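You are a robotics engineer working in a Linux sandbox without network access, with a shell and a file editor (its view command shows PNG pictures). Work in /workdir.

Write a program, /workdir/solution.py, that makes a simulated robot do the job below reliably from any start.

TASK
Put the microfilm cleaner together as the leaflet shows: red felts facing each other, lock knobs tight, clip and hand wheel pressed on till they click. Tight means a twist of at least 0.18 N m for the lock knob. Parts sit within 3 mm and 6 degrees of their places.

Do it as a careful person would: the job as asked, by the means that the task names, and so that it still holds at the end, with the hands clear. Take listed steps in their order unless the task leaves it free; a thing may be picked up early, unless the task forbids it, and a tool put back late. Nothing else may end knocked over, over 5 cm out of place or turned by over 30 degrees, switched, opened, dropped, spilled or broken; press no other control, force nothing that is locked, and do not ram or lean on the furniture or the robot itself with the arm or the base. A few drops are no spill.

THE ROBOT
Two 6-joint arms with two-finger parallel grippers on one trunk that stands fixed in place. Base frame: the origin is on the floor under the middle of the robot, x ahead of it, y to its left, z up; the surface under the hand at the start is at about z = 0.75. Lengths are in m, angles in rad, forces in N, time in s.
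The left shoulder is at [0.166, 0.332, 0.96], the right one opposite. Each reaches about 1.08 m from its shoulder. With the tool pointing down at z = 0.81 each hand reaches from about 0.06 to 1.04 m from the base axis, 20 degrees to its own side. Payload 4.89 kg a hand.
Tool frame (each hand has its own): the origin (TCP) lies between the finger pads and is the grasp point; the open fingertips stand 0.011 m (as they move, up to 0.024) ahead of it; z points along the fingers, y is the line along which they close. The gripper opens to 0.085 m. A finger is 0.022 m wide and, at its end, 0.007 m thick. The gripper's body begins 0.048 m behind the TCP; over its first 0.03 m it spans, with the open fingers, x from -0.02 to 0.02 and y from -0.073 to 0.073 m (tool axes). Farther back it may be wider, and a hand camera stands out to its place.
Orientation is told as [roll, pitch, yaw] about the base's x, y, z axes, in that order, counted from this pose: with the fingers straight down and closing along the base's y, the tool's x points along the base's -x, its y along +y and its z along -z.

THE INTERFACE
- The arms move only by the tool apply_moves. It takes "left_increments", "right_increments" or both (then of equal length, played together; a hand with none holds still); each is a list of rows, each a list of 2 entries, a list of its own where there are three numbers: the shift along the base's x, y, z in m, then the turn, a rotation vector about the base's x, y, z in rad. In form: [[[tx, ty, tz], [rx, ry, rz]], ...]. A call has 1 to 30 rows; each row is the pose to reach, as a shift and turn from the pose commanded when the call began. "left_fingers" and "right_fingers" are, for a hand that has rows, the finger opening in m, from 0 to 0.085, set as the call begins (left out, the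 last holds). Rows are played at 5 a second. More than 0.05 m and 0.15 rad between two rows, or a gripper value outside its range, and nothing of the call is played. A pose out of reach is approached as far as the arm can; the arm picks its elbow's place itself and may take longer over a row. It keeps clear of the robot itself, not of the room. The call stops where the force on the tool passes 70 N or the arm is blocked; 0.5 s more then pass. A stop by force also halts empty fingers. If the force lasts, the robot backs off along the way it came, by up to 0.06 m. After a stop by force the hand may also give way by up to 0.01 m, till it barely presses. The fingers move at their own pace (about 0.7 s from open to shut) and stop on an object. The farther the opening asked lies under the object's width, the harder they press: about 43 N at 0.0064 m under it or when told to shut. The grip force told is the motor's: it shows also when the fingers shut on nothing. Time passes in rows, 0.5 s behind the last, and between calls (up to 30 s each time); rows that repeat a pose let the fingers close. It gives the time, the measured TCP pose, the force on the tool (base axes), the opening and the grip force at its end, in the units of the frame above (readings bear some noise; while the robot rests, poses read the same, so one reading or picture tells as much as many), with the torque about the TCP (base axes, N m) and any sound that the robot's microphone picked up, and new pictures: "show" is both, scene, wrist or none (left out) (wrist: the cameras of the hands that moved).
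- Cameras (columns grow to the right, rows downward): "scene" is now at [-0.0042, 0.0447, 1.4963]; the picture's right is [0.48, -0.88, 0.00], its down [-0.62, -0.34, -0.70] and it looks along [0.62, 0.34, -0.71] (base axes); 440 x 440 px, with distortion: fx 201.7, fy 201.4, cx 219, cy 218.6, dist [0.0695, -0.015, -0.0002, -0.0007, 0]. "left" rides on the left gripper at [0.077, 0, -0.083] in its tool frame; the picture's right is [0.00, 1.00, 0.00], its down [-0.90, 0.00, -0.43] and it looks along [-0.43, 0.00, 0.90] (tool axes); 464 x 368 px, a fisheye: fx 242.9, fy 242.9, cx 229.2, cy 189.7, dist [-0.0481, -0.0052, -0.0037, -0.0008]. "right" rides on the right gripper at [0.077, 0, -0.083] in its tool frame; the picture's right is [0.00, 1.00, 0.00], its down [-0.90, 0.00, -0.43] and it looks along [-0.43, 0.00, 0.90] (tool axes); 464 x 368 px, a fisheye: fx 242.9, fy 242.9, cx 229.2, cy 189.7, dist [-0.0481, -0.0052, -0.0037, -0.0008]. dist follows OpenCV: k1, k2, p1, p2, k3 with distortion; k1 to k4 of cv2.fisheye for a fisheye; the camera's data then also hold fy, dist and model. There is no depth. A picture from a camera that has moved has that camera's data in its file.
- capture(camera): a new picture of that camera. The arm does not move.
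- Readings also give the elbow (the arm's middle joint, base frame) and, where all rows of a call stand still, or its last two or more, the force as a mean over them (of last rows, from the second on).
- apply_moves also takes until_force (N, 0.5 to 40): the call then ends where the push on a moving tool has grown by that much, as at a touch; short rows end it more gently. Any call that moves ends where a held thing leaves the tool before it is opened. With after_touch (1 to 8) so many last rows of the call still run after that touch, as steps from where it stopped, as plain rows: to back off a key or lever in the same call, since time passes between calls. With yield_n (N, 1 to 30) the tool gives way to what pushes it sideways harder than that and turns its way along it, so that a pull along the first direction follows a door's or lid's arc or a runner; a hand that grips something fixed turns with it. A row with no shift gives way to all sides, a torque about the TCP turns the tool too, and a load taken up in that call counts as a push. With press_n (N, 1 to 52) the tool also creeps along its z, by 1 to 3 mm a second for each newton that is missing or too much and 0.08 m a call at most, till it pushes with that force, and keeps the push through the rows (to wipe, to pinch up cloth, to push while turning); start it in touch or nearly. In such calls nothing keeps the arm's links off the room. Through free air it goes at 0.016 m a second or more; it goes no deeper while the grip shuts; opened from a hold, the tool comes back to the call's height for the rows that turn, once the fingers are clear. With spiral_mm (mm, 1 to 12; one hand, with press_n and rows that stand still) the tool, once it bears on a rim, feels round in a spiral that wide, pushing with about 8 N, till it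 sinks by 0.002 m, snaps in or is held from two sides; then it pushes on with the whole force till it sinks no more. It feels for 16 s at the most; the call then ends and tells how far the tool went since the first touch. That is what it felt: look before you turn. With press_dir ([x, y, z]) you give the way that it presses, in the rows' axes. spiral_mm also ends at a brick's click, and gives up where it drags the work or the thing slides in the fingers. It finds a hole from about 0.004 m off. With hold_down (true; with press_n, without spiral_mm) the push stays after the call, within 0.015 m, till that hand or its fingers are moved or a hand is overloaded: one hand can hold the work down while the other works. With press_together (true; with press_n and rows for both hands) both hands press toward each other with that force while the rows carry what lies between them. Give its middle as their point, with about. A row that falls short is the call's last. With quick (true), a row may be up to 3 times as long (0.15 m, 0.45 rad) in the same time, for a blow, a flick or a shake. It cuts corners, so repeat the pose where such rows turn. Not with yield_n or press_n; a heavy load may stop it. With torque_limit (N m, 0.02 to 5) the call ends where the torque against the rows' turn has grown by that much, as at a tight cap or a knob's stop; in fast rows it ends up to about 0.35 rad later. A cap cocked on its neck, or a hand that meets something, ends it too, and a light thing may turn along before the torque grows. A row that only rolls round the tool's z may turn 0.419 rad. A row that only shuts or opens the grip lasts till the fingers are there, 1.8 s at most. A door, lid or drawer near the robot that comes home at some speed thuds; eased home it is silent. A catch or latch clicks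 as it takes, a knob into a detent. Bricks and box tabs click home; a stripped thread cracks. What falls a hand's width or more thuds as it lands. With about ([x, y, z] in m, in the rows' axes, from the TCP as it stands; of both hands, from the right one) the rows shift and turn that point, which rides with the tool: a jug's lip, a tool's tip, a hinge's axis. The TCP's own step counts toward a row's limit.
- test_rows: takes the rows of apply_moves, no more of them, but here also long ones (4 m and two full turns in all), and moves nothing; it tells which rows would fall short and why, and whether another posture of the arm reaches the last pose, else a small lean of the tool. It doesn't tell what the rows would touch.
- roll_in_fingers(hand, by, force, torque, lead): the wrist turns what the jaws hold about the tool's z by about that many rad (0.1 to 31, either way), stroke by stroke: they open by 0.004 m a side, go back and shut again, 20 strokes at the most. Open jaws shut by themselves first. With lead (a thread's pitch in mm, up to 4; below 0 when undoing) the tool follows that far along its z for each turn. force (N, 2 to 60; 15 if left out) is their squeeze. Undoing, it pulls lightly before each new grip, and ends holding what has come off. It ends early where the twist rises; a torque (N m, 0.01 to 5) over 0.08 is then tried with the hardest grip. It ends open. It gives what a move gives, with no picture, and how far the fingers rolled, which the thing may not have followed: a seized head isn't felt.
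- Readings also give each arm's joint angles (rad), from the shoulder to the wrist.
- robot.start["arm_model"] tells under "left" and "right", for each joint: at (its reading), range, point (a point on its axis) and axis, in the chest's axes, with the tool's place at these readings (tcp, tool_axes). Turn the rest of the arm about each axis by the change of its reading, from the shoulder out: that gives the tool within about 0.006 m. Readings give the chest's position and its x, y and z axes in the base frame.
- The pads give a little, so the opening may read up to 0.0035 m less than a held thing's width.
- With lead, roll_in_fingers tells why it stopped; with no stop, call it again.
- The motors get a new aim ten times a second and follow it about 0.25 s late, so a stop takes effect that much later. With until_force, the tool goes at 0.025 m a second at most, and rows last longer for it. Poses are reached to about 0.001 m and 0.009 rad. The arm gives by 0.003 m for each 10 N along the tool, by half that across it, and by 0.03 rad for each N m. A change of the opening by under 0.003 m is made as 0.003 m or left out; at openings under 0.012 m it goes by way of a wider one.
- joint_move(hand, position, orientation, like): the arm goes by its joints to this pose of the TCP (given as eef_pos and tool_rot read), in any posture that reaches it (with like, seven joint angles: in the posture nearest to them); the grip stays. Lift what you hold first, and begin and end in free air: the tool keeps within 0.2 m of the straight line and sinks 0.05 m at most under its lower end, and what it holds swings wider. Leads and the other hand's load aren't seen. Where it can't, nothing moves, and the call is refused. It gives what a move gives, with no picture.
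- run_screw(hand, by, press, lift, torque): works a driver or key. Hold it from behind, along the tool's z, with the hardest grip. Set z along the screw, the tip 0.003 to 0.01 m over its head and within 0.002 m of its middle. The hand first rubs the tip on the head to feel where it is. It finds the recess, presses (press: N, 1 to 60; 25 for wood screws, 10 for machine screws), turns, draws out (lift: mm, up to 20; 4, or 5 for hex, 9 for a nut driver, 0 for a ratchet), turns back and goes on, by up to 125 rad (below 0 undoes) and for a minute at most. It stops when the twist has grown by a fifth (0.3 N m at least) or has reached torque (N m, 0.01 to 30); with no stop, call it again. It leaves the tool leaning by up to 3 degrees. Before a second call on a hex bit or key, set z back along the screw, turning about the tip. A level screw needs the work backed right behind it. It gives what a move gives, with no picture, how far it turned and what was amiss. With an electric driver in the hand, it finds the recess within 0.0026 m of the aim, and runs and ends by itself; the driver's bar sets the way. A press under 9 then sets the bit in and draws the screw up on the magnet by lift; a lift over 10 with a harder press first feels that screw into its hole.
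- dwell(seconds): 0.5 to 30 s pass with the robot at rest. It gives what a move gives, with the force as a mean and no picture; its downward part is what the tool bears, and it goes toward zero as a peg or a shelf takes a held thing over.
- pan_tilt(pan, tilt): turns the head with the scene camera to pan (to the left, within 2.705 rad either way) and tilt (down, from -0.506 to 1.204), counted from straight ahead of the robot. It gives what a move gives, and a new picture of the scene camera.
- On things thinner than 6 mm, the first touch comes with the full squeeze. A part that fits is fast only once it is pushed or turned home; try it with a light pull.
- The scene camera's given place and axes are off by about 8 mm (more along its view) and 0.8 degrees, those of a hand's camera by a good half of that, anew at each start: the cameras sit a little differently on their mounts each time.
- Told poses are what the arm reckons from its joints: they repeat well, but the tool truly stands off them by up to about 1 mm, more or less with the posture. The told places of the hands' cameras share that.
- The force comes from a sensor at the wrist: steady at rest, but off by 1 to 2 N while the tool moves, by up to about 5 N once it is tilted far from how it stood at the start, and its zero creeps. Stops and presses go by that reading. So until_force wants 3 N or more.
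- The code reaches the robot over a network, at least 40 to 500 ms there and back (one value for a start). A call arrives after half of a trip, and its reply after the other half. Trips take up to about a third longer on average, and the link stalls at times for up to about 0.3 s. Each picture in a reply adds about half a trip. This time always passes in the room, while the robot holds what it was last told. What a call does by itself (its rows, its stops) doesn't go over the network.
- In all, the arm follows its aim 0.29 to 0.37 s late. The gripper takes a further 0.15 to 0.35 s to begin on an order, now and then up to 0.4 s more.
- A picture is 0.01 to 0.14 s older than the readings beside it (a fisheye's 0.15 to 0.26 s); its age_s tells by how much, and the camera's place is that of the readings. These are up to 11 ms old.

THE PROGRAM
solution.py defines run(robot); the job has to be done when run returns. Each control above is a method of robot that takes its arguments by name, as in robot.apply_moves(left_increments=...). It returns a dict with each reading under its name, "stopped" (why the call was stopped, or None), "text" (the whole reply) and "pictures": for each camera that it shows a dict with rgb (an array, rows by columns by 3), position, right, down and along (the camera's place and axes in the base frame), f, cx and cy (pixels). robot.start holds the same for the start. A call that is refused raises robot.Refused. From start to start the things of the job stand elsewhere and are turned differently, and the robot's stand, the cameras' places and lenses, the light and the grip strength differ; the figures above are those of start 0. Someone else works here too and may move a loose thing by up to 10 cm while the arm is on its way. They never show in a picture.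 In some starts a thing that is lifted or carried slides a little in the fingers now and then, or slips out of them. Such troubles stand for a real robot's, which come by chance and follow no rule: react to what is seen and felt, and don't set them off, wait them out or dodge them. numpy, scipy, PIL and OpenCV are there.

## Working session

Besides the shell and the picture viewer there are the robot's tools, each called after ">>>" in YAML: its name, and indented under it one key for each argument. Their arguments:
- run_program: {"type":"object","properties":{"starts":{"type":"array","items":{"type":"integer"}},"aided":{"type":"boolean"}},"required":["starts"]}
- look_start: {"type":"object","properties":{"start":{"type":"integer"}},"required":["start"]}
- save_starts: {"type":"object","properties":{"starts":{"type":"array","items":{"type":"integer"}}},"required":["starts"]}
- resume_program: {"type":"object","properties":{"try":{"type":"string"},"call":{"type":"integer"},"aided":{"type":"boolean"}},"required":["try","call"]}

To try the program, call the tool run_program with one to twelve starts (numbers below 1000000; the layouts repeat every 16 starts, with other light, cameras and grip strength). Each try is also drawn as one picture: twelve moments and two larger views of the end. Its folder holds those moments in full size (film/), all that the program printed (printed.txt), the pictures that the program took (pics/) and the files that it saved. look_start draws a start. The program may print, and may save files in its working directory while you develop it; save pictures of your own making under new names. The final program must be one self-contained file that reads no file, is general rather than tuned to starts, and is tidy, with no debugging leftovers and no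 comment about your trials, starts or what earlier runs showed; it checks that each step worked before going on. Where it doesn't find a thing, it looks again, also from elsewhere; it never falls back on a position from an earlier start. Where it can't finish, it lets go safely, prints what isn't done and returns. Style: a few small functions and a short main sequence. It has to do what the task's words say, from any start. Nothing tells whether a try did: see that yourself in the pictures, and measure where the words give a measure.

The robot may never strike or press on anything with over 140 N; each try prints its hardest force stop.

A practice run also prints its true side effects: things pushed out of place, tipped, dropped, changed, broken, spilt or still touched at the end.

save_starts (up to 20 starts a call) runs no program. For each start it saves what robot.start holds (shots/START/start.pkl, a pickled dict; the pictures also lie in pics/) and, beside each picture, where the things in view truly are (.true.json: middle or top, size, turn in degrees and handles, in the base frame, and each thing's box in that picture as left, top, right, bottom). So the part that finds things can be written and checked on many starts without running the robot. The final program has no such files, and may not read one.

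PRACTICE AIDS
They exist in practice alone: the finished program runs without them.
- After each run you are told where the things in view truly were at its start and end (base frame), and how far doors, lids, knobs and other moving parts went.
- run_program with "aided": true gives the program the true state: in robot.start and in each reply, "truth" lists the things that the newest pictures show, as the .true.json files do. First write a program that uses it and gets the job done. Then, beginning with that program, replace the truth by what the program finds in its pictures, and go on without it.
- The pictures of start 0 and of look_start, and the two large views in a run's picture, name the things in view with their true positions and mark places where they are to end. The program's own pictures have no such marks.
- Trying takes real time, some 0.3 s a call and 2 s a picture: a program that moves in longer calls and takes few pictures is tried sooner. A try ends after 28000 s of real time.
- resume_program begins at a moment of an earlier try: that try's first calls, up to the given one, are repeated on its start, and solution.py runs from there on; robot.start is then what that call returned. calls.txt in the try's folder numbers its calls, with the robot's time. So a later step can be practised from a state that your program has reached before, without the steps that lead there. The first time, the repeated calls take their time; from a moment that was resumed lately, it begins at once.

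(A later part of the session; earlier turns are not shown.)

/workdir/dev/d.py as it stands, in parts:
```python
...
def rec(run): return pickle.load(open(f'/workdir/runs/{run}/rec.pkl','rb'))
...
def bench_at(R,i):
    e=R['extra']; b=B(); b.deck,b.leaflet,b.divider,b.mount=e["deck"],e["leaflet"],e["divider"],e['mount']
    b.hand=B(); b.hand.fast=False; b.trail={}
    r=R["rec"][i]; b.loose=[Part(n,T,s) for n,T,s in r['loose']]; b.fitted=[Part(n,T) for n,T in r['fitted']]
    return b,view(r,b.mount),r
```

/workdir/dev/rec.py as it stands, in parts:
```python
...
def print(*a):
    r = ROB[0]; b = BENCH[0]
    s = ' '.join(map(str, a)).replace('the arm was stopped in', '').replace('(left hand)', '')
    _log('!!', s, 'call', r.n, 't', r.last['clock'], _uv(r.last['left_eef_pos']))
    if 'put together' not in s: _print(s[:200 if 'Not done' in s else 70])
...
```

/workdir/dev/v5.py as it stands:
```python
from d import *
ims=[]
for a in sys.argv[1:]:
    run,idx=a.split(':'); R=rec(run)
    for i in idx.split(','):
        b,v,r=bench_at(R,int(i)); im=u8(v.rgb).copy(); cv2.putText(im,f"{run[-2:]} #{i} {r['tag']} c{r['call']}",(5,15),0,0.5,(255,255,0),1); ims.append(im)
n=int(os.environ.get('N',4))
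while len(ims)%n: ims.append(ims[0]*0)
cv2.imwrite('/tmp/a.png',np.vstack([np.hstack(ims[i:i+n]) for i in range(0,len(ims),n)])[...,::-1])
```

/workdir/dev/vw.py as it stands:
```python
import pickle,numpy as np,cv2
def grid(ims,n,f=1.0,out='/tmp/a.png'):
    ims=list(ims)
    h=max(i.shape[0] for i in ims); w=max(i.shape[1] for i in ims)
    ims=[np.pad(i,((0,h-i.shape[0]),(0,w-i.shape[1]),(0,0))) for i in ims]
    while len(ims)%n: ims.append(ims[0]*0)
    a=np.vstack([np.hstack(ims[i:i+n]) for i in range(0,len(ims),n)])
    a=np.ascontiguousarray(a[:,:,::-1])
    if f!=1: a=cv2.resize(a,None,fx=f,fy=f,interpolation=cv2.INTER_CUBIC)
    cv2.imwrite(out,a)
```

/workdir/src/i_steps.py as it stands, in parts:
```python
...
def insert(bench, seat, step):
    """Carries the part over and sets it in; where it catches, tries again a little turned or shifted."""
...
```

>>> run_program:
  starts: [69,70,78,79,111,120,119,117,112,148,102,121]
  aided: true

```text
start 69: the program ran to its end; ended at 747 s after 371 calls; force stops 0; side effects: none; picture: runs/021_start69/film.png
truly, at the start (base frame, m): film platter middle [0.797, 0.687, 0.769], turned -82.0 degrees; film platter middle [0.706, 0.149, 0.769], turned -62.0 degrees; film roll middle [0.604, -0.009, 0.767], turned -56.0 degrees; empty core middle [0.918, 0.694, 0.767], turned -29.0 degrees; dust roller middle [0.615, 0.64, 0.769], turned 58.0 degrees; felt pad block middle [0.756, 0.024, 0.77], turned -17.0 degrees; felt pad block middle [0.869, 0.035, 0.77], turned 85.0 degrees; lock knob middle [0.467, 0.21, 0.759], turned -160.0 degrees; pad clip middle [0.68, 0.789, 0.756], turned -21.0 degrees; hand wheel middle [0.831, -0.033, 0.77], turned 111.0 degrees; cleaner deck middle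 [0.66, 0.4, 0.79], turned -90.0 degrees
truly, at the end (base frame, m): film platter middle [0.692, 0.485, 0.802], turned -90.0 degrees; film platter middle [0.692, 0.314, 0.802], turned -90.0 degrees; film roll middle [0.692, 0.485, 0.803], turned -7.0 degrees; empty core middle [0.692, 0.314, 0.803], turned -61.0 degrees; guide roller middle [0.606, 0.33, 0.803], turned 138.0 degrees; dust roller middle [0.606, 0.51, 0.802], turned 60.0 degrees; felt pad block middle [0.616, 0.405, 0.8], turned 91.0 degrees; felt pad block middle [0.595, 0.405, 0.8], turned -90.0 degrees; lock knob middle [0.693, 0.315, 0.831], turned -72.0 degrees; lock knob middle [0.693, 0.485, 0.831], turned -50.0 degrees; pad clip middle [0.606, 0.405, 0.827], turned 90.0 degrees; hand wheel middle [0.606, 0.274, 0.803], turned -89.0 degrees; cleaner deck middle [0.66, 0.4, 0.79], turned -90.0 degrees; leaflet middle [0.879, 0.4, 0.883], turned -90.0 degrees
truly, parts that move: lamp three post turns from -25 (shut) to 25 (open) degrees: 0 at the start, 0 to 0 on the way, 0 at the end; lamp three shade turns from -50 (shut) to 50 (open) degrees: 0 at the start, 0 to 0 on the way, 0 at the end
feed platter:  row 5 : the held thing left the tool; the commanded pos

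start 70: the program ran to its end; ended at 738 s after 408 calls; force stops 0; side effects: none; picture: runs/021_start70/film.png
truly, at the start (base frame, m): film platter middle [0.486, 0.727, 0.769], turned 115.0 degrees; film platter middle [0.692, -0.017, 0.769], turned -95.0 degrees; film roll middle [0.473, 0.071, 0.767], turned 150.0 degrees; empty core middle [0.864, 0.593, 0.767], turned -129.0 degrees; guide roller middle [0.691, 0.536, 0.77], turned 158.0 degrees; dust roller middle [0.703, 0.784, 0.769], turned 67.0 degrees; felt pad block middle [0.807, -0.035, 0.77], turned -6.0 degrees; felt pad block middle [0.442, -0.103, 0.77], turned -178.0 degrees; lock knob middle [0.63, 0.549, 0.759], turned 37.0 degrees; lock knob middle [0.78, -0.157, 0.759], turned -106.0 degrees; pad clip middle [0.699, 0.633, 0.756], turned -136.0 degrees; hand wheel middle [0.535, -0.019, 0.77], turned 114.0 degrees; cleaner deck middle [0.61, 0.3, 0.79], turned -90.0 degrees; leaflet middle [0.829, 0.3, 0.883], turned -90.0 degrees
truly, at the end (base frame, m): film platter middle [0.642, 0.385, 0.802], turned 90.0 degrees; film platter middle [0.643, 0.215, 0.802], turned -90.0 degrees; film roll middle [0.642, 0.385, 0.803], turned -158.0 degrees; empty core middle [0.643, 0.215, 0.803], turned -80.0 degrees; guide roller middle [0.556, 0.229, 0.803], turned 93.0 degrees; dust roller middle [0.555, 0.41, 0.802], turned 22.0 degrees; felt pad block middle [0.566, 0.305, 0.8], turned 90.0 degrees; felt pad block middle [0.546, 0.305, 0.8], turned -90.0 degrees; lock knob middle [0.643, 0.385, 0.831], turned 139.0 degrees; lock knob middle [0.643, 0.215, 0.831], turned 61.0 degrees; pad clip middle [0.556, 0.305, 0.827], turned -90.0 degrees; hand wheel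 middle [0.556, 0.174, 0.803], turned -91.0 degrees; cleaner deck middle [0.61, 0.3, 0.79], turned -90.0 degrees; leaflet middle [0.829, 0.3, 0.883], turned -90.0 degrees
truly, parts that move: lamp three post turns from -25 (shut) to 25 (open) degrees: 0 at the start, 0 to 0 on the way, 0 at the end; lamp three shade turns from -50 (shut) to 50 (open) degrees: 0 at the start, 0 to 0 on the way, 0 at the end
film roll: the part is no longer where it was seen
take-up lock knob:  row 8 : the held thing left the tool; the commande
dust roller:  row 14 : the held thing left the tool; the commanded pos

start 78: the program ran to its end; ended at 717 s after 371 calls; force stops 0; side effects: none; picture: runs/021_start78/film.png
truly, at the start (base frame, m): film platter middle [0.854, 0.747, 0.769], turned -163.0 degrees; film platter middle [0.783, 0.056, 0.769], turned -78.0 degrees; film roll middle [0.78, -0.148, 0.767], turned 39.0 degrees; empty core middle [0.525, 0.76, 0.767], turned -21.0 degrees; guide roller middle [0.501, 0.669, 0.77], turned -121.0 degrees; dust roller middle [0.764, 0.637, 0.769], turned 136.0 degrees; felt pad block middle [0.621, 0.144, 0.77], turned -116.0 degrees; felt pad block middle [0.825, -0.037, 0.77], turned -77.0 degrees; lock knob middle [0.616, 0.611, 0.759], turned -74.0 degrees; lock knob middle [0.567, 0.069, 0.759], turned 125.0 degrees; pad clip middle [0.624, 0.841, 0.756], turned -94.0 degrees; hand wheel middle [0.685, -0.105, 0.77], turned -117.0 degrees; cleaner deck middle [0.66, 0.35, 0.79], turned -90.0 degrees
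truly, at the end (base frame, m): film platter middle [0.692, 0.435, 0.802], turned -180.0 degrees; film platter middle [0.693, 0.265, 0.802], turned -90.0 degrees; film roll middle [0.692, 0.435, 0.803], turned 71.0 degrees; empty core middle [0.693, 0.265, 0.803], turned -74.0 degrees; guide roller middle [0.606, 0.28, 0.803], turned 135.0 degrees; dust roller middle [0.606, 0.46, 0.802], turned 122.0 degrees; felt pad block middle [0.616, 0.355, 0.8], turned 90.0 degrees; felt pad block middle [0.596, 0.354, 0.8], turned -90.0 degrees; lock knob middle [0.693, 0.435, 0.831], turned 3.0 degrees; lock knob middle [0.693, 0.265, 0.831], turned -169.0 degrees; pad clip middle [0.606, 0.355, 0.827], turned -90.0 degrees; hand wheel middle [0.606, 0.224, 0.803], turned -91.0 degrees; cleaner deck middle [0.66, 0.35, 0.79], turned -90.0 degrees; leaflet middle [0.879, 0.35, 0.883], turned -90.0 degrees
truly, parts that move: lamp three post turns from -25 (shut) to 25 (open) degrees: 0 at the start, 0 to 0 on the way, 0 at the end; lamp three shade turns from -50 (shut) to 50 (open) degrees: 0 at the start, 0 to 0 on the way, 0 at the end

start 79: the program ran to its end; ended at 623 s after 349 calls; force stops 0; side effects: none; picture: runs/021_start79/film.png
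truly, at the start (base frame, m): film platter middle [0.717, 0.697, 0.769], turned -108.0 degrees; film platter middle [0.824, 0.028, 0.769], turned -25.0 degrees; film roll middle [0.635, -0.093, 0.767], turned -139.0 degrees; empty core middle [0.552, 0.749, 0.767], turned -111.0 degrees; guide roller middle [0.697, 0.802, 0.77], turned -115.0 degrees; dust roller middle [0.451, 0.687, 0.769], turned 179.0 degrees; felt pad block middle [0.659, 0.078, 0.77], turned 54.0 degrees; felt pad block middle [0.589, 0.04, 0.77], turned 130.0 degrees; lock knob middle [0.434, 0.511, 0.759], turned -125.0 degrees; lock knob middle [0.474, 0.159, 0.759], turned -133.0 degrees; pad clip middle [0.799, 0.902, 0.756], turned -172.0 degrees; hand wheel middle [0.395, 0.253, 0.77], turned 19.0 degrees
truly, at the end (base frame, m): film platter middle [0.642, 0.486, 0.802], turned -90.0 degrees; film platter middle [0.643, 0.316, 0.802], turned 1.0 degrees; film roll middle [0.642, 0.486, 0.803], turned -74.0 degrees; empty core middle [0.642, 0.316, 0.803], turned -164.0 degrees; guide roller middle [0.556, 0.33, 0.803], turned -84.0 degrees; dust roller middle [0.555, 0.51, 0.802], turned 155.0 degrees; felt pad block middle [0.566, 0.405, 0.8], turned 91.0 degrees; felt pad block middle [0.546, 0.405, 0.8], turned -89.0 degrees; lock knob middle [0.642, 0.485, 0.831], turned -30.0 degrees; lock knob middle [0.643, 0.315, 0.831], turned -20.0 degrees; pad clip middle [0.556, 0.405, 0.827], turned -90.0 degrees; hand wheel middle [0.556, 0.274, 0.803], turned -90.0 degrees; cleaner deck middle [0.61, 0.4, 0.79], turned -90.0 degrees; leaflet middle [0.818, 0.394, 0.883], turned -89.0 degrees
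truly, parts that move: lamp three post turns from -25 (shut) to 25 (open) degrees: 0 at the start, 0 to 0 on the way, 0 at the end

start 111: the program ran to its end; ended at 1082 s after 479 calls; force stops 0; side effects: none; picture: runs/021_start111/film.png
truly, at the start (base frame, m): film platter middle [0.717, 0.697, 0.769], turned -108.0 degrees; film platter middle [0.824, 0.028, 0.769], turned -25.0 degrees; film roll middle [0.635, -0.093, 0.767], turned -139.0 degrees; empty core middle [0.552, 0.749, 0.767], turned -111.0 degrees; guide roller middle [0.697, 0.802, 0.77], turned -115.0 degrees; dust roller middle [0.451, 0.687, 0.769], turned 179.0 degrees; felt pad block middle [0.659, 0.078, 0.77], turned 54.0 degrees; felt pad block middle [0.589, 0.04, 0.77], turned 130.0 degrees; lock knob middle [0.434, 0.511, 0.759], turned -125.0 degrees; lock knob middle [0.474, 0.159, 0.759], turned -133.0 degrees; pad clip middle [0.799, 0.902, 0.756], turned -172.0 degrees; hand wheel middle [0.395, 0.253, 0.77], turned 19.0 degrees; cleaner deck middle [0.61, 0.4, 0.79], turned -90.0 degrees; leaflet middle [0.818, 0.394, 0.883], turned -89.0 degrees
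truly, at the end (base frame, m): film platter middle [0.674, 0.455, 0.802], turned -97.0 degrees; film platter middle [0.341, 0.079, 0.769], turned -69.0 degrees; film roll middle [0.635, -0.093, 0.767], turned -139.0 degrees; empty core middle [0.552, 0.749, 0.767], turned -111.0 degrees; guide roller middle [0.697, 0.802, 0.77], turned -115.0 degrees; felt pad block middle [0.659, 0.078, 0.77], turned 54.0 degrees; felt pad block middle [0.589, 0.04, 0.77], turned 130.0 degrees; lock knob middle [0.434, 0.511, 0.759], turned -125.0 degrees; lock knob middle [0.474, 0.159, 0.759], turned -133.0 degrees; hand wheel middle [0.395, 0.253, 0.77], turned 19.0 degrees; cleaner deck middle [0.63, 0.375, 0.79], turned -97.0 degrees; leaflet middle [0.832, 0.391, 0.883], turned -92.0 degrees
truly, parts that move: lamp three post turns from -25 (shut) to 25 (open) degrees: 0 at the start, 0 to 0 on the way, 0 at the end; lamp three shade turns from -50 (shut) to 50 (open) degrees: 0 at the start, 0 to 0 on the way, 0 at the end
feed platter: the part does not seem to sit in its place
feed platter: the part does not go in
feed platter: the part does not go in
feed platter: the part does not go in
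feed platter: the part does not go in
feed platter: the part does not go in
feed platter: the part does not go in
feed platter: the part has shifted in the fingers
feed platter:  row 6 : the held thing left the tool; the commanded pos
Stopped: the feed platter could not be fitted. Not done: feed platter, take-up platter, film roll, empty core, feed lock knob, take-up lock knob, far felt, near felt, pad clip, dust roller, guide roll

start 120: the program ran to its end; ended at 918 s after 432 calls; force stops 0; side effects: none; picture: runs/021_start120/film.png
truly, at the start (base frame, m): film platter middle [0.691, 0.583, 0.769], turned -85.0 degrees; film platter middle [0.748, 0.034, 0.769], turned -80.0 degrees; film roll middle [0.509, 0.032, 0.767], turned -1.0 degrees; empty core middle [0.899, 0.793, 0.767], turned -111.0 degrees; guide roller middle [0.922, 0.607, 0.77], turned -100.0 degrees; dust roller middle [0.555, 0.761, 0.769], turned 6.0 degrees; felt pad block middle [0.509, 0.229, 0.77], turned -79.0 degrees; felt pad block middle [0.658, 0.091, 0.77], turned 127.0 degrees; lock knob middle [0.686, 0.791, 0.759], turned 94.0 degrees; lock knob middle [0.857, 0.074, 0.759], turned 152.0 degrees; pad clip middle [0.766, 0.73, 0.756], turned -175.0 degrees; hand wheel middle [0.852, -0.099, 0.77], turned 127.0 degrees; cleaner deck middle [0.66, 0.35, 0.79], turned -90.0 degrees
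truly, at the end (base frame, m): film platter middle [0.693, 0.435, 0.802], turned -90.0 degrees; film platter middle [0.693, 0.265, 0.802], turned -90.0 degrees; film roll middle [0.692, 0.435, 0.803], turned 14.0 degrees; empty core middle [0.692, 0.265, 0.803], turned -141.0 degrees; guide roller middle [0.606, 0.28, 0.803], turned 131.0 degrees; dust roller middle [0.605, 0.46, 0.802], turned -4.0 degrees; felt pad block middle [0.617, 0.355, 0.8], turned 91.0 degrees; felt pad block middle [0.596, 0.356, 0.8], turned -89.0 degrees; lock knob middle [0.693, 0.435, 0.831], turned 179.0 degrees; lock knob middle [0.693, 0.265, 0.831], turned 148.0 degrees; pad clip middle [0.606, 0.355, 0.827], turned -90.0 degrees; hand wheel middle [0.606, 0.224, 0.803], turned -92.0 degrees; cleaner deck middle [0.66, 0.35, 0.79], turned -90.0 degrees; leaflet middle [0.879, 0.35, 0.883], turned -90.0 degrees
truly, parts that move: lamp three post turns from -25 (shut) to 25 (open) degrees: 0 at the start, 0 to 0 on the way, 0 at the end; lamp three shade turns from -50 (shut) to 50 (open) degrees: 0 at the start, 0 to 0 on the way, 0 at the end

start 119: the program ran to its end; ended at 914 s after 458 calls; force stops 0; side effects: none; picture: runs/021_start119/film.png
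truly, at the start (base frame, m): film platter middle [0.855, 0.694, 0.769], turned -21.0 degrees; film platter middle [0.62, 0.011, 0.769], turned 60.0 degrees; film roll middle [0.421, -0.074, 0.767], turned 25.0 degrees; empty core middle [0.865, 0.555, 0.767], turned 2.0 degrees; guide roller middle [0.72, 0.722, 0.77], turned 38.0 degrees; dust roller middle [0.673, 0.63, 0.769], turned -43.0 degrees; felt pad block middle [0.682, -0.194, 0.77], turned 112.0 degrees; felt pad block middle [0.512, -0.06, 0.77], turned -63.0 degrees; lock knob middle [0.458, 0.551, 0.759], turned 134.0 degrees; lock knob middle [0.847, -0.087, 0.759], turned 161.0 degrees; pad clip middle [0.377, 0.497, 0.756], turned 78.0 degrees; hand wheel middle [0.769, -0.043, 0.77], turned -129.0 degrees; cleaner deck middle [0.61, 0.3, 0.79], turned -90.0 degrees; leaflet middle [0.819, 0.282, 0.883], turned -90.0 degrees
truly, at the end (base frame, m): film platter middle [0.643, 0.385, 0.802], turned 0.0 degrees; film platter middle [0.643, 0.215, 0.802], turned 90.0 degrees; film roll middle [0.643, 0.386, 0.803], turned -138.0 degrees; empty core middle [0.642, 0.215, 0.803], turned 63.0 degrees; guide roller middle [0.556, 0.23, 0.803], turned -63.0 degrees; dust roller middle [0.555, 0.41, 0.802], turned -80.0 degrees; felt pad block middle [0.545, 0.305, 0.8], turned -90.0 degrees; felt pad block middle [0.566, 0.305, 0.8], turned 91.0 degrees; lock knob middle [0.643, 0.385, 0.831], turned -142.0 degrees; lock knob middle [0.643, 0.215, 0.831], turned -63.0 degrees; pad clip middle [0.556, 0.305, 0.827], turned 90.0 degrees; hand wheel middle [0.556, 0.174, 0.803], turned -91.0 degrees; cleaner deck middle [0.61, 0.3, 0.79], turned -90.0 degrees; leaflet middle [0.819, 0.282, 0.883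], turned -90.0 degrees
truly, parts that move: lamp three post turns from -25 (shut) to 25 (open) degrees: 0 at the start, 0 to 0 on the way, 0 at the end; lamp three shade turns from -50 (shut) to 50 (open) degrees: 0 at the start, 0 to 0 on the way, 0 at the end
film roll:  row 17 : the held thing left the tool; the commanded pose

start 117: the program ran to its end; ended at 790 s after 341 calls; force stops 0; side effects: none; picture: runs/021_start117/film.png
truly, at the start (base frame, m): film platter middle [0.797, 0.687, 0.769], turned -82.0 degrees; film platter middle [0.706, 0.149, 0.769], turned -62.0 degrees; film roll middle [0.604, -0.009, 0.767], turned -56.0 degrees; empty core middle [0.918, 0.694, 0.767], turned -29.0 degrees; guide roller middle [0.882, 0.78, 0.77], turned 110.0 degrees; dust roller middle [0.615, 0.64, 0.769], turned 58.0 degrees; felt pad block middle [0.756, 0.024, 0.77], turned -17.0 degrees; felt pad block middle [0.869, 0.035, 0.77], turned 85.0 degrees; lock knob middle [0.777, 0.877, 0.759], turned -149.0 degrees; lock knob middle [0.467, 0.21, 0.759], turned -160.0 degrees; pad clip middle [0.68, 0.789, 0.756], turned -21.0 degrees; hand wheel middle [0.831, -0.033, 0.77], turned 111.0 degrees; cleaner deck middle [0.66, 0.4, 0.79], turned -90.0 degrees
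truly, at the end (base frame, m): film platter middle [0.692, 0.485, 0.802], turned -90.0 degrees; film platter middle [0.693, 0.315, 0.802], turned -90.0 degrees; film roll middle [0.692, 0.485, 0.803], turned 0.0 degrees; empty core middle [0.692, 0.316, 0.803], turned -66.0 degrees; guide roller middle [0.606, 0.33, 0.803], turned 152.0 degrees; dust roller middle [0.605, 0.51, 0.802], turned 51.0 degrees; felt pad block middle [0.616, 0.405, 0.8], turned 91.0 degrees; felt pad block middle [0.595, 0.405, 0.8], turned -90.0 degrees; lock knob middle [0.693, 0.315, 0.831], turned -96.0 degrees; lock knob middle [0.693, 0.485, 0.831], turned -19.0 degrees; pad clip middle [0.606, 0.405, 0.827], turned 90.0 degrees; hand wheel middle [0.606, 0.274, 0.803], turned -90.0 degrees; cleaner deck middle [0.66, 0.4, 0.79], turned -90.0 degrees; leaflet middle [0.879, 0.4, 0.883], turned -90.0 degrees
truly, parts that move: lamp three post turns from -25 (shut) to 25 (open) degrees: 0 at the start, 0 to 0 on the way, 0 at the end; lamp three shade turns from -50 (shut) to 50 (open) degrees: 0 at the start, 0 to 0 on the way, 0 at the end
empty core: there is no clear way for the hand

start 112: the program did not end by itself; ended at 674 s after 360 calls; force stops 0; side effects: none; picture: runs/021_start112/film.png
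truly, at the start (base frame, m): film platter middle [0.908, 0.858, 0.769], turned 105.0 degrees; film platter middle [0.75, 0.143, 0.769], turned -54.0 degrees; film roll middle [0.491, 0.044, 0.767], turned 169.0 degrees; empty core middle [0.66, 0.8, 0.767], turned -84.0 degrees; guide roller middle [0.633, 0.858, 0.77], turned -70.0 degrees; dust roller middle [0.574, 0.742, 0.769], turned -138.0 degrees; felt pad block middle [0.661, 0.04, 0.77], turned 31.0 degrees; felt pad block middle [0.573, 0.225, 0.77], turned 165.0 degrees; lock knob middle [0.919, 0.723, 0.759], turned -88.0 degrees; lock knob middle [0.432, 0.191, 0.759], turned -23.0 degrees; pad clip middle [0.749, 0.744, 0.756], turned -78.0 degrees; hand wheel middle [0.926, 0.13, 0.77], turned -61.0 degrees; cleaner deck middle [0.66, 0.45, 0.79], turned -90.0 degrees
truly, at the end (base frame, m): film platter middle [0.693, 0.535, 0.802], turned 90.0 degrees; film platter middle [0.693, 0.365, 0.802], turned 0.0 degrees; film roll middle [0.692, 0.534, 0.803], turned -145.0 degrees; empty core middle [0.692, 0.364, 0.803], turned -159.0 degrees; guide roller middle [0.606, 0.38, 0.803], turned -54.0 degrees; felt pad block middle [0.596, 0.454, 0.8], turned -90.0 degrees; lock knob middle [0.693, 0.535, 0.831], turned 49.0 degrees; lock knob middle [0.693, 0.365, 0.831], turned 100.0 degrees; pad clip middle [0.606, 0.455, 0.827], turned -90.0 degrees; hand wheel middle [0.74, 0.12, 0.77], turned -56.0 degrees; cleaner deck middle [0.66, 0.45, 0.79], turned -90.0 degrees; leaflet middle [0.879, 0.45, 0.883], turned -90.0 degrees
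truly, parts that move: lamp three post turns from -25 (shut) to 25 (open) degrees: 0 at the start, 0 to 0 on the way, 0 at the end; lamp three shade turns from -50 (shut) to 50 (open) degrees: 0 at the start, 0 to 0 on the way, 0 at the end

start 148: the program ran to its end; ended at 882 s after 424 calls; force stops 0; side effects: none; picture: runs/021_start148/film.png
truly, at the start (base frame, m): film platter middle [0.592, 0.628, 0.769], turned -176.0 degrees; film platter middle [0.442, 0.117, 0.769], turned -91.0 degrees; film roll middle [0.699, 0.119, 0.767], turned -149.0 degrees; empty core middle [0.697, 0.777, 0.767], turned -62.0 degrees; guide roller middle [0.867, 0.615, 0.77], turned -87.0 degrees; dust roller middle [0.714, 0.625, 0.769], turned -110.0 degrees; felt pad block middle [0.648, -0.038, 0.77], turned 105.0 degrees; felt pad block middle [0.603, -0.102, 0.77], turned 162.0 degrees; lock knob middle [0.848, 0.696, 0.759], turned 75.0 degrees; lock knob middle [0.807, -0.157, 0.759], turned -144.0 degrees; pad clip middle [0.515, 0.755, 0.756], turned -105.0 degrees; hand wheel middle [0.842, -0.023, 0.77], turned 159.0 degrees; cleaner deck middle [0.66, 0.35, 0.79], turned -90.0 degrees
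truly, at the end (base frame, m): film platter middle [0.692, 0.435, 0.802], turned -180.0 degrees; film platter middle [0.693, 0.265, 0.802], turned -90.0 degrees; film roll middle [0.693, 0.435, 0.803], turned -148.0 degrees; empty core middle [0.692, 0.264, 0.803], turned -90.0 degrees; guide roller middle [0.606, 0.28, 0.803], turned -93.0 degrees; dust roller middle [0.606, 0.46, 0.802], turned -114.0 degrees; felt pad block middle [0.616, 0.355, 0.8], turned 91.0 degrees; felt pad block middle [0.596, 0.355, 0.8], turned -89.0 degrees; lock knob middle [0.693, 0.435, 0.831], turned 164.0 degrees; lock knob middle [0.693, 0.265, 0.831], turned -133.0 degrees; pad clip middle [0.606, 0.355, 0.827], turned -90.0 degrees; hand wheel middle [0.606, 0.224, 0.803], turned -89.0 degrees; cleaner deck middle [0.66, 0.35, 0.79], turned -90.0 degrees; leaflet middle [0.87, 0.356, 0.883], turned -88.0 degrees
truly, parts that move: lamp three post turns from -25 (shut) to 25 (open) degrees: 0 at the start, 0 to 0 on the way, 0 at the end; lamp three shade turns from -50 (shut) to 50 (open) degrees: 0 at the start, 0 to 0 on the way, 0 at the end
take-up lock knob: the part slipped out of the fingers

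start 102: the program ran to its end; ended at 671 s after 351 calls; force stops 0; side effects: none; picture: runs/021_start102/film.png
truly, at the start (base frame, m): film platter middle [0.486, 0.727, 0.769], turned 115.0 degrees; film platter middle [0.692, -0.017, 0.769], turned -95.0 degrees; film roll middle [0.473, 0.071, 0.767], turned 150.0 degrees; empty core middle [0.864, 0.593, 0.767], turned -129.0 degrees; guide roller middle [0.691, 0.536, 0.77], turned 158.0 degrees; dust roller middle [0.703, 0.784, 0.769], turned 67.0 degrees; felt pad block middle [0.807, -0.035, 0.77], turned -6.0 degrees; felt pad block middle [0.442, -0.103, 0.77], turned -178.0 degrees; lock knob middle [0.63, 0.549, 0.759], turned 37.0 degrees; lock knob middle [0.78, -0.157, 0.759], turned -106.0 degrees; pad clip middle [0.699, 0.633, 0.756], turned -136.0 degrees; hand wheel middle [0.535, -0.019, 0.77], turned 114.0 degrees; cleaner deck middle [0.61, 0.3, 0.79], turned -90.0 degrees; leaflet middle [0.829, 0.3, 0.883], turned -90.0 degrees
truly, at the end (base frame, m): film platter middle [0.643, 0.385, 0.802], turned 90.0 degrees; film platter middle [0.643, 0.215, 0.802], turned -90.0 degrees; film roll middle [0.642, 0.385, 0.803], turned -179.0 degrees; empty core middle [0.642, 0.216, 0.803], turned -157.0 degrees; guide roller middle [0.556, 0.23, 0.803], turned 89.0 degrees; dust roller middle [0.556, 0.41, 0.802], turned 16.0 degrees; felt pad block middle [0.566, 0.305, 0.8], turned 90.0 degrees; felt pad block middle [0.545, 0.305, 0.8], turned -90.0 degrees; lock knob middle [0.643, 0.385, 0.831], turned 106.0 degrees; lock knob middle [0.643, 0.215, 0.831], turned -16.0 degrees; pad clip middle [0.556, 0.305, 0.827], turned -90.0 degrees; hand wheel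 middle [0.556, 0.174, 0.803], turned -89.0 degrees; cleaner deck middle [0.61, 0.3, 0.79], turned -90.0 degrees; leaflet middle [0.829, 0.3, 0.883], turned -90.0 degrees
truly, parts that move: lamp three post turns from -25 (shut) to 25 (open) degrees: 0 at the start, 0 to 0 on the way, 0 at the end; lamp three shade turns from -50 (shut) to 50 (open) degrees: 0 at the start, 0 to 0 on the way, 0 at the end

start 121: the program ran to its end; ended at 586 s after 343 calls; force stops 0; side effects: none; picture: runs/021_start121/film.png
truly, at the start (base frame, m): film platter middle [0.502, 0.652, 0.769], turned -119.0 degrees; film platter middle [0.784, -0.058, 0.769], turned -155.0 degrees; film roll middle [0.487, 0.151, 0.767], turned -82.0 degrees; empty core middle [0.451, 0.85, 0.767], turned 83.0 degrees; guide roller middle [0.695, 0.649, 0.77], turned -53.0 degrees; dust roller middle [0.647, 0.794, 0.769], turned 161.0 degrees; felt pad block middle [0.625, 0.072, 0.77], turned 152.0 degrees; felt pad block middle [0.73, 0.055, 0.77], turned 82.0 degrees; lock knob middle [0.526, 0.778, 0.759], turned -15.0 degrees; lock knob middle [0.677, 0.17, 0.759], turned 95.0 degrees; pad clip middle [0.749, 0.857, 0.756], turned -87.0 degrees; hand wheel middle [0.492, 0.069, 0.77], turned -98.0 degrees; cleaner deck middle [0.61, 0.4, 0.79], turned -90.0 degrees
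truly, at the end (base frame, m): film platter middle [0.642, 0.485, 0.802], turned 180.0 degrees; film platter middle [0.642, 0.315, 0.802], turned -91.0 degrees; film roll middle [0.642, 0.485, 0.803], turned -37.0 degrees; empty core middle [0.642, 0.315, 0.803], turned 28.0 degrees; guide roller middle [0.556, 0.33, 0.803], turned -33.0 degrees; dust roller middle [0.555, 0.51, 0.802], turned 141.0 degrees; felt pad block middle [0.566, 0.405, 0.8], turned 90.0 degrees; felt pad block middle [0.545, 0.405, 0.8], turned -90.0 degrees; lock knob middle [0.643, 0.485, 0.831], turned 57.0 degrees; lock knob middle [0.643, 0.315, 0.831], turned -146.0 degrees; pad clip middle [0.556, 0.405, 0.827], turned -90.0 degrees; hand wheel middle [0.556, 0.274, 0.803], turned -91.0 degrees; cleaner deck middle [0.61, 0.4, 0.79], turned -90.0 degrees; leaflet middle [0.822, 0.379, 0.883], turned -92.0 degrees
truly, parts that move: lamp three post turns from -25 (shut) to 25 (open) degrees: 0 at the start, 0 to 0 on the way, 0 at the end
```

```bash
cd /workdir; cut -c1-200 runs/021_start111/log.txt | head -60; echo ======; ls runs/021_start112; tail -12 runs/021_start112/log.txt | cut -c1-200; tail -5 runs/021_start112/printed.txt; tail -4 runs/021_start112/calls.txt | cut -c1-300
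```

```text
calibrated [-4.5 -2.2 -3.8 -2.2 -4.8 -3.5] 0.54
feed platter t 55.8 call 34 #15 spot [108. 296. -11.] -> [107. 297. -11.] views 1 | true [-0.3 -0.8  0.2] tilt 0/0 dyaw -2.8 loose 12
    measure 0.73  | true [-0.2 -1.  -0. ] tilt 0/0 dyaw -0.2
    measure 0.74  | true [-0.2 -0.9 -0.2] tilt 0/0 dyaw 0.0
    load [0.85, 0.86, 0.89, 0.88] #18   | true [ 0.2 -0.  -2.8] tilt 0/0 dyaw 3.2
    lower True [ 0.8 -0.4  3.2] call 47
    in place feed platter 1 None #19
!! feed platter: the part does not seem to sit in its place call 51 t 90.0 [ 34.  85. 108.]
    in place feed platter 3 None #22
feed platter t 104.8 call 58 #22 spot [33. 85. 22.] -> None loose 11
    in place feed platter 3 None #25
feed platter t 127.1 call 64 #25 spot [ 214. -373.  -11.] -> [ 214. -372.  -10.] views 3 | true [ 0.4 -0.6 -0.5] tilt 0/0 dyaw -1.3 loose 11
    measure 0.75  | true [ 0.5 -0.7 -0.1] tilt 0/0 dyaw -0.7
    measure 0.74  | true [ 0.3 -0.7 -0.2] tilt 0/0 dyaw -0.4
    load [0.81, 0.78, 0.2, 0.17] #28   | true [-0.6  0.3  0.5] tilt 0/0 dyaw -2.8
    lower False [-1.4  0.4 39.8] call 78
    load [0.77, 0.77, 0.77, 0.2] #29   | true [-0.7  0.5 -0.1] tilt 0/0 dyaw -2.8
    lower False [ 2.   1.1 39.8] call 85
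    load [0.81, 0.79, 0.2, 0.22] #30   | true [-0.1 -0.4 -0.1] tilt 0/0 dyaw -3.1
    lower False [-1.1 -2.3 39.6] call 92
!! feed platter: the part does not go in call 93 t 193.7 [32. 83. 94.]
    in place feed platter 3 None #33
feed platter t 225.9 call 106 #33 spot [-220.  390.   -9.] -> [-220.  390.  -10.] views 3 | true [ 0.1 -0.4  0. ] tilt 0/0 dyaw 0.5 loose 11
    measure 0.79  | true [-0.4 -0.2  0. ] tilt 0/0 dyaw 0.5
    measure 0.79  | true [-0.4 -0.3 -0.1] tilt 0/0 dyaw 0.1
    load [0.79, 0.79, 0.77, 0.23] #36   | true [-0.7 -0.3 -1.1] tilt 0/0 dyaw 2.9
    lower False [ 2.3  1.3 40.5] call 119
    load [0.79, 0.79, 0.78, 0.21] #37   | true [-0.1 -0.3 -1.1] tilt 0/0 dyaw 3.0
    lower False [-1.2 -2.  40.4] call 126
    load [0.78, 0.78, 0.77, 0.24] #38   | true [-1.1 -0.4 -0.8] tilt 0/0 dyaw 3.1
    lower False [ 0.1 -2.6 40.3] call 133
!! feed platter: the part does not go in call 134 t 288.2 [32. 82. 95.]
    in place feed platter 3 None #41
feed platter t 320.4 call 147 #41 spot [-250.  360.   -9.] -> [-250.  361.  -10.] views 3 | true [-0.2 -0.3  0.1] tilt 0/0 dyaw 0.0 loose 11
    measure 0.77  | true [-0.3  0.1 -0.1] tilt 0/0 dyaw 0.2
    measure 0.77  | true [-0.3  0.  -0.1] tilt 0/0 dyaw 0.0
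    load [0.79, 0.81, 0.24, 0.23] #44   | true [-0.3 -0.1  0.1] tilt 0/0 dyaw 0.0
    lower False [-1.   1.6 39.8] call 160
    load [0.83, 0.83, 0.82, 0.25] #45   | true [-0.4  0.3 -0.1] tilt 0/0 dyaw -0.4
    lower False [-0.2 -2.3 39.6] call 167
    load [0.8, 0.79, 0.8, 0.26] #46   | true [-0.1  0.2  0.1] tilt 0/0 dyaw -0.1
    lower False [ 0.4 -2.5 39.4] call 174
!! feed platter: the part does not go in call 175 t 383.3 [33. 82. 94.]
calibrated [-4.7 -2.  -4.1 -3.  -3.8 -4.5] 0.48
    in place feed platter 3 None #57
feed platter t 446.3 call 206 #57 spot [-249.  360.  -10.] -> [-249.  361.  -10.] views 3 | true [-0.2 -0.6 -0.7] tilt 0/0 dyaw -0.4 loose 11
    measure 0.76  | true [-0.6 -0.3 -0.8] tilt 0/0 dyaw -0.2
    measure 0.76  | true [-0.6 -0.3 -0.8] tilt 0/0 dyaw -0.0
    load [0.83, 0.82, 0.21, 0.21] #60   | true [ 0.1 -0.7 -0.2] tilt 0/0 dyaw -0.2
    lower False [-1.3 -2.3 39.4] call 219
    load [0.79, 0.78, 0.21, 0.21] #61   | true [-0.7 -0.2 -0.5] tilt 0/0 dyaw 0.0
    lower False [-1.   1.6 39.4] call 226
    load [0.82, 0.81, 0.2, 0.2] #62   | true [-0.9  0.   0. ] tilt 1/0 dyaw -0.1
    lower False [-1.8 -2.1 39.2] call 233
!! feed platter: the part does not go in call 234 t 508.2 [31. 83. 94.]
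    in place feed platter 3 None #65
feed platter t 539.2 call 247 #65 spot [-160.  420.  -10.] -> [-160.  420.  -10.] views 3 | true [-0.5 -0.7 -0.5] tilt 0/0 dyaw -1.2 loose 11
    measure 0.76  | true [-0.8 -0.1 -0.7] tilt 0/0 dyaw -0.4
    measure 0.76  | true [-0.7 -0.2 -0.6] tilt 0/0 dyaw -0.0
    load [0.84, 0.81, 0.29, 0.26] #68   | true [-0.8  0.5  0.1] tilt 0/0 dyaw -0.2
======
calls.txt
film
film.png
log.txt
pics
printed.txt
solution.py
    in place dust roller 1 (True, (1.0), 0.87, ' | true [-0.4  0.4 -0.8] tilt 0/0') #74
guide roller t 605.6 call 326 #75 spot [-27. 408. -10.] -> [-27. 408.  -9.] views 1 | true [-0.2  0.4 -0.8] tilt 0/0 loose 2
    measure 0.68  | true [-0.3  0.4 -0.8] tilt 0/0
    measure 0.7  | true [-0.3  0.4 -0.7] tilt 0/0
    load [0.76, 0.79, 0.23, 0.24] #78   | true [-0.2  0.5 -0.1] tilt 0/0
    lower True [ 0.1 -0.2 -0.3] call 337
    in place guide roller 1 (True, (0.92), 0.64, ' | true [-0.   1.  -0.8] tilt 0/0') #79
hand wheel t 638.3 call 343 #80 spot [ 266. -320.  -10.] -> [ 266. -320.  -10.] views 1 | true [-0.6 -0.1 -0.2] tilt 0/0 dyaw -1.8 loose 1
    ferry hand wheel ((0.15), (0.15), ([  80., -330.,  -30.]))
    measure 0.83  | true [-0.5  0.1 -0.4] tilt 0/0 dyaw -1.5
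    measure 0.81  | true [-0.4  0.3 -0.3] tilt 0/0 dyaw -1.0
    in place hand wheel 3 None #85
357 666.9 s apply_moves
358 667.0 s capture
359 673.4 s apply_moves
360 673.5 s capture
```

```bash
cd /workdir; python3 dev/v5.py 021_start111:18,19,20,21,22,28,29,30; cat > /tmp/q.py <<'E'
import sys; sys.path.insert(0,'/workdir/dev')
from d import *
R=rec('021_start111')
for i in (18,19,20,22,29,33,57):
    b,v,r=bench_at(R,i)
    print(i,[(t['name'],t['centre'],t['yaw'],t['tilt'],t['foot_top_z']) for t in r['truth'] if t['name'] in('film platter','cleaner deck')])
E
python3 /tmp/q.py; sed -n 40,52p runs/021_start111/calls.txt | cut -c1-200; grep -n "force\]" runs/021_start111/log.txt | head; tail -30 runs/021_start111/log.txt | cut -c1-170
```

```text
18 [('film platter', [0.643, 0.486, 0.854], -87.0, 0, [0.834, 0.874]), ('film platter', [0.824, 0.028, 0.769], -25.0, 0, [0.75, 0.789]), ('cleaner deck', [0.61, 0.4, 0.79], -90.0, 0, [0.75, 0.83])]
19 [('film platter', [0.643, 0.485, 0.802], -87.0, 0, [0.783, 0.822]), ('film platter', [0.824, 0.028, 0.769], -25.0, 0, [0.75, 0.789]), ('cleaner deck', [0.61, 0.4, 0.79], -90.0, 0, [0.75, 0.83])]
20 [('film platter', [0.643, 0.485, 0.802], -87.0, 0, [0.783, 0.822]), ('film platter', [0.824, 0.028, 0.769], -25.0, 0, [0.75, 0.789]), ('cleaner deck', [0.61, 0.4, 0.79], -90.0, 0, [0.75, 0.83])]
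22 [('film platter', [0.643, 0.485, 0.802], -87.0, 0, [0.783, 0.822]), ('film platter', [0.824, 0.028, 0.769], -25.0, 0, [0.75, 0.789]), ('cleaner deck', [0.61, 0.4, 0.79], -90.0, 0, [0.75, 0.83])]
29 [('film platter', [0.643, 0.485, 0.802], -87.0, 0, [0.783, 0.822]), ('film platter', [0.642, 0.486, 0.856], -3.0, 0, [0.836, 0.876]), ('cleaner deck', [0.61, 0.4, 0.79], -90.0, 0, [0.75, 0.83])]
33 [('film platter', [0.643, 0.485, 0.802], -88.0, 0, [0.783, 0.822]), ('film platter', [0.39, 0.79, 0.769], -9.0, 0, [0.75, 0.789])]
57 [('film platter', [0.643, 0.485, 0.802], -89.0, 0, [0.783, 0.822]), ('film platter', [0.36, 0.76, 0.769], 174.0, 0, [0.75, 0.789])]
40 65.9 s apply_moves
41 69.6 s apply_moves
42 72.9 s apply_moves
43 73.1 s capture
44 74.2 s apply_moves
45 76.2 s apply_moves
46 84.5 s apply_moves
47 85.8 s apply_moves
48 87.3 s apply_moves
49 88.8 s apply_moves
50 90.0 s apply_moves
51 90.2 s capture
52 91.4 s apply_moves
calibrated [-4.8 -2.  -4.  -3.1 -4.2 -2.9] 0.45
    in place feed platter 3 (True, (0.99), 0.53, ' | true [ 0.6 -0.3 -0.7] tilt 0/0 dyaw -0.0') #100
feed platter t 836.7 call 386 #100 spot [-250.  276.  -10.] -> None loose 12
    in place feed platter 3 None #103
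feed platter t 851.7 call 392 #103 spot [32. 85. 22.] -> None loose 12
    in place feed platter 3 None #106
feed platter t 873.3 call 398 #106 spot [-278.  324.  -10.] -> [-278.  324.  -10.] views 3 | true [-0.1 -0.4 -0.6] tilt 0/0 dyaw 0.4 loose 12
    ferry film platter ((0.0), (0.0), ([-250.,  270.,  -30.]))
    measure 0.77  | true [-0.4 -0.1 -0.7] tilt 0/0 dyaw 0.2
    measure 0.77  | true [-0.4 -0.2 -0.6] tilt 0/0 dyaw 0.1
    in place feed platter 3 (True, (0.97), 0.56, ' | true [-0.8  0.2 -0.1] tilt 0/0 dyaw -0.4') #111
feed platter t 911.4 call 415 #111 spot [-250.  270.  -11.] -> None loose 12
    in place feed platter 3 None #114
feed platter t 926.3 call 421 #114 spot [34. 84. 22.] -> None loose 12
    in place feed platter 3 None #122
feed platter t 966.3 call 437 #122 spot [  86. -122.  -10.] -> None loose 12
    in place feed platter 3 None #125
feed platter t 986.7 call 443 #125 spot [ 62.  46. -10.] -> None loose 12
    in place feed platter 3 None #128
feed platter t 1008.5 call 449 #128 spot [-292.  310.  -10.] -> [-250.  270.  -10.] views 3 | true [ 0.  -0.7 -0.8] tilt 0/0 dyaw 0.3 loose 12
    ferry film platter ((0.0), (0.0), ([-250., -330.,  -30.]))
    measure 0.8  | true [-0.7 -0.3 -0.8] tilt 0/0 dyaw -0.1
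    measure 0.79  | true [-0.8 -0.4 -0.9] tilt 0/0 dyaw -0.1
    in place feed platter 3 None #133
feed platter t 1051.2 call 466 #133 spot [-250. -330.  -11.] -> [-250. -330.  -10.] views 3 | true [ 0.3  0.2 -0.9] tilt 0/0 dyaw -0.3 loose 12
    ferry film platter ((0.0), (0.0), ([-250., -330.,  -30.]))
    measure 0.77  | true [ 0.5 -0.  -0.8] tilt 0/0 dyaw -1.0
    measure 0.77  | true [ 0.5 -0.  -0.7] tilt 0/0 dyaw -0.5
!! Stopped: the feed platter could not be fitted. Not done: feed platter, take-up platter, film roll, empty core, feed lock knob, take-up lock knob, far felt, near felt, 
END clock 1081.8 cpu 88.5
```

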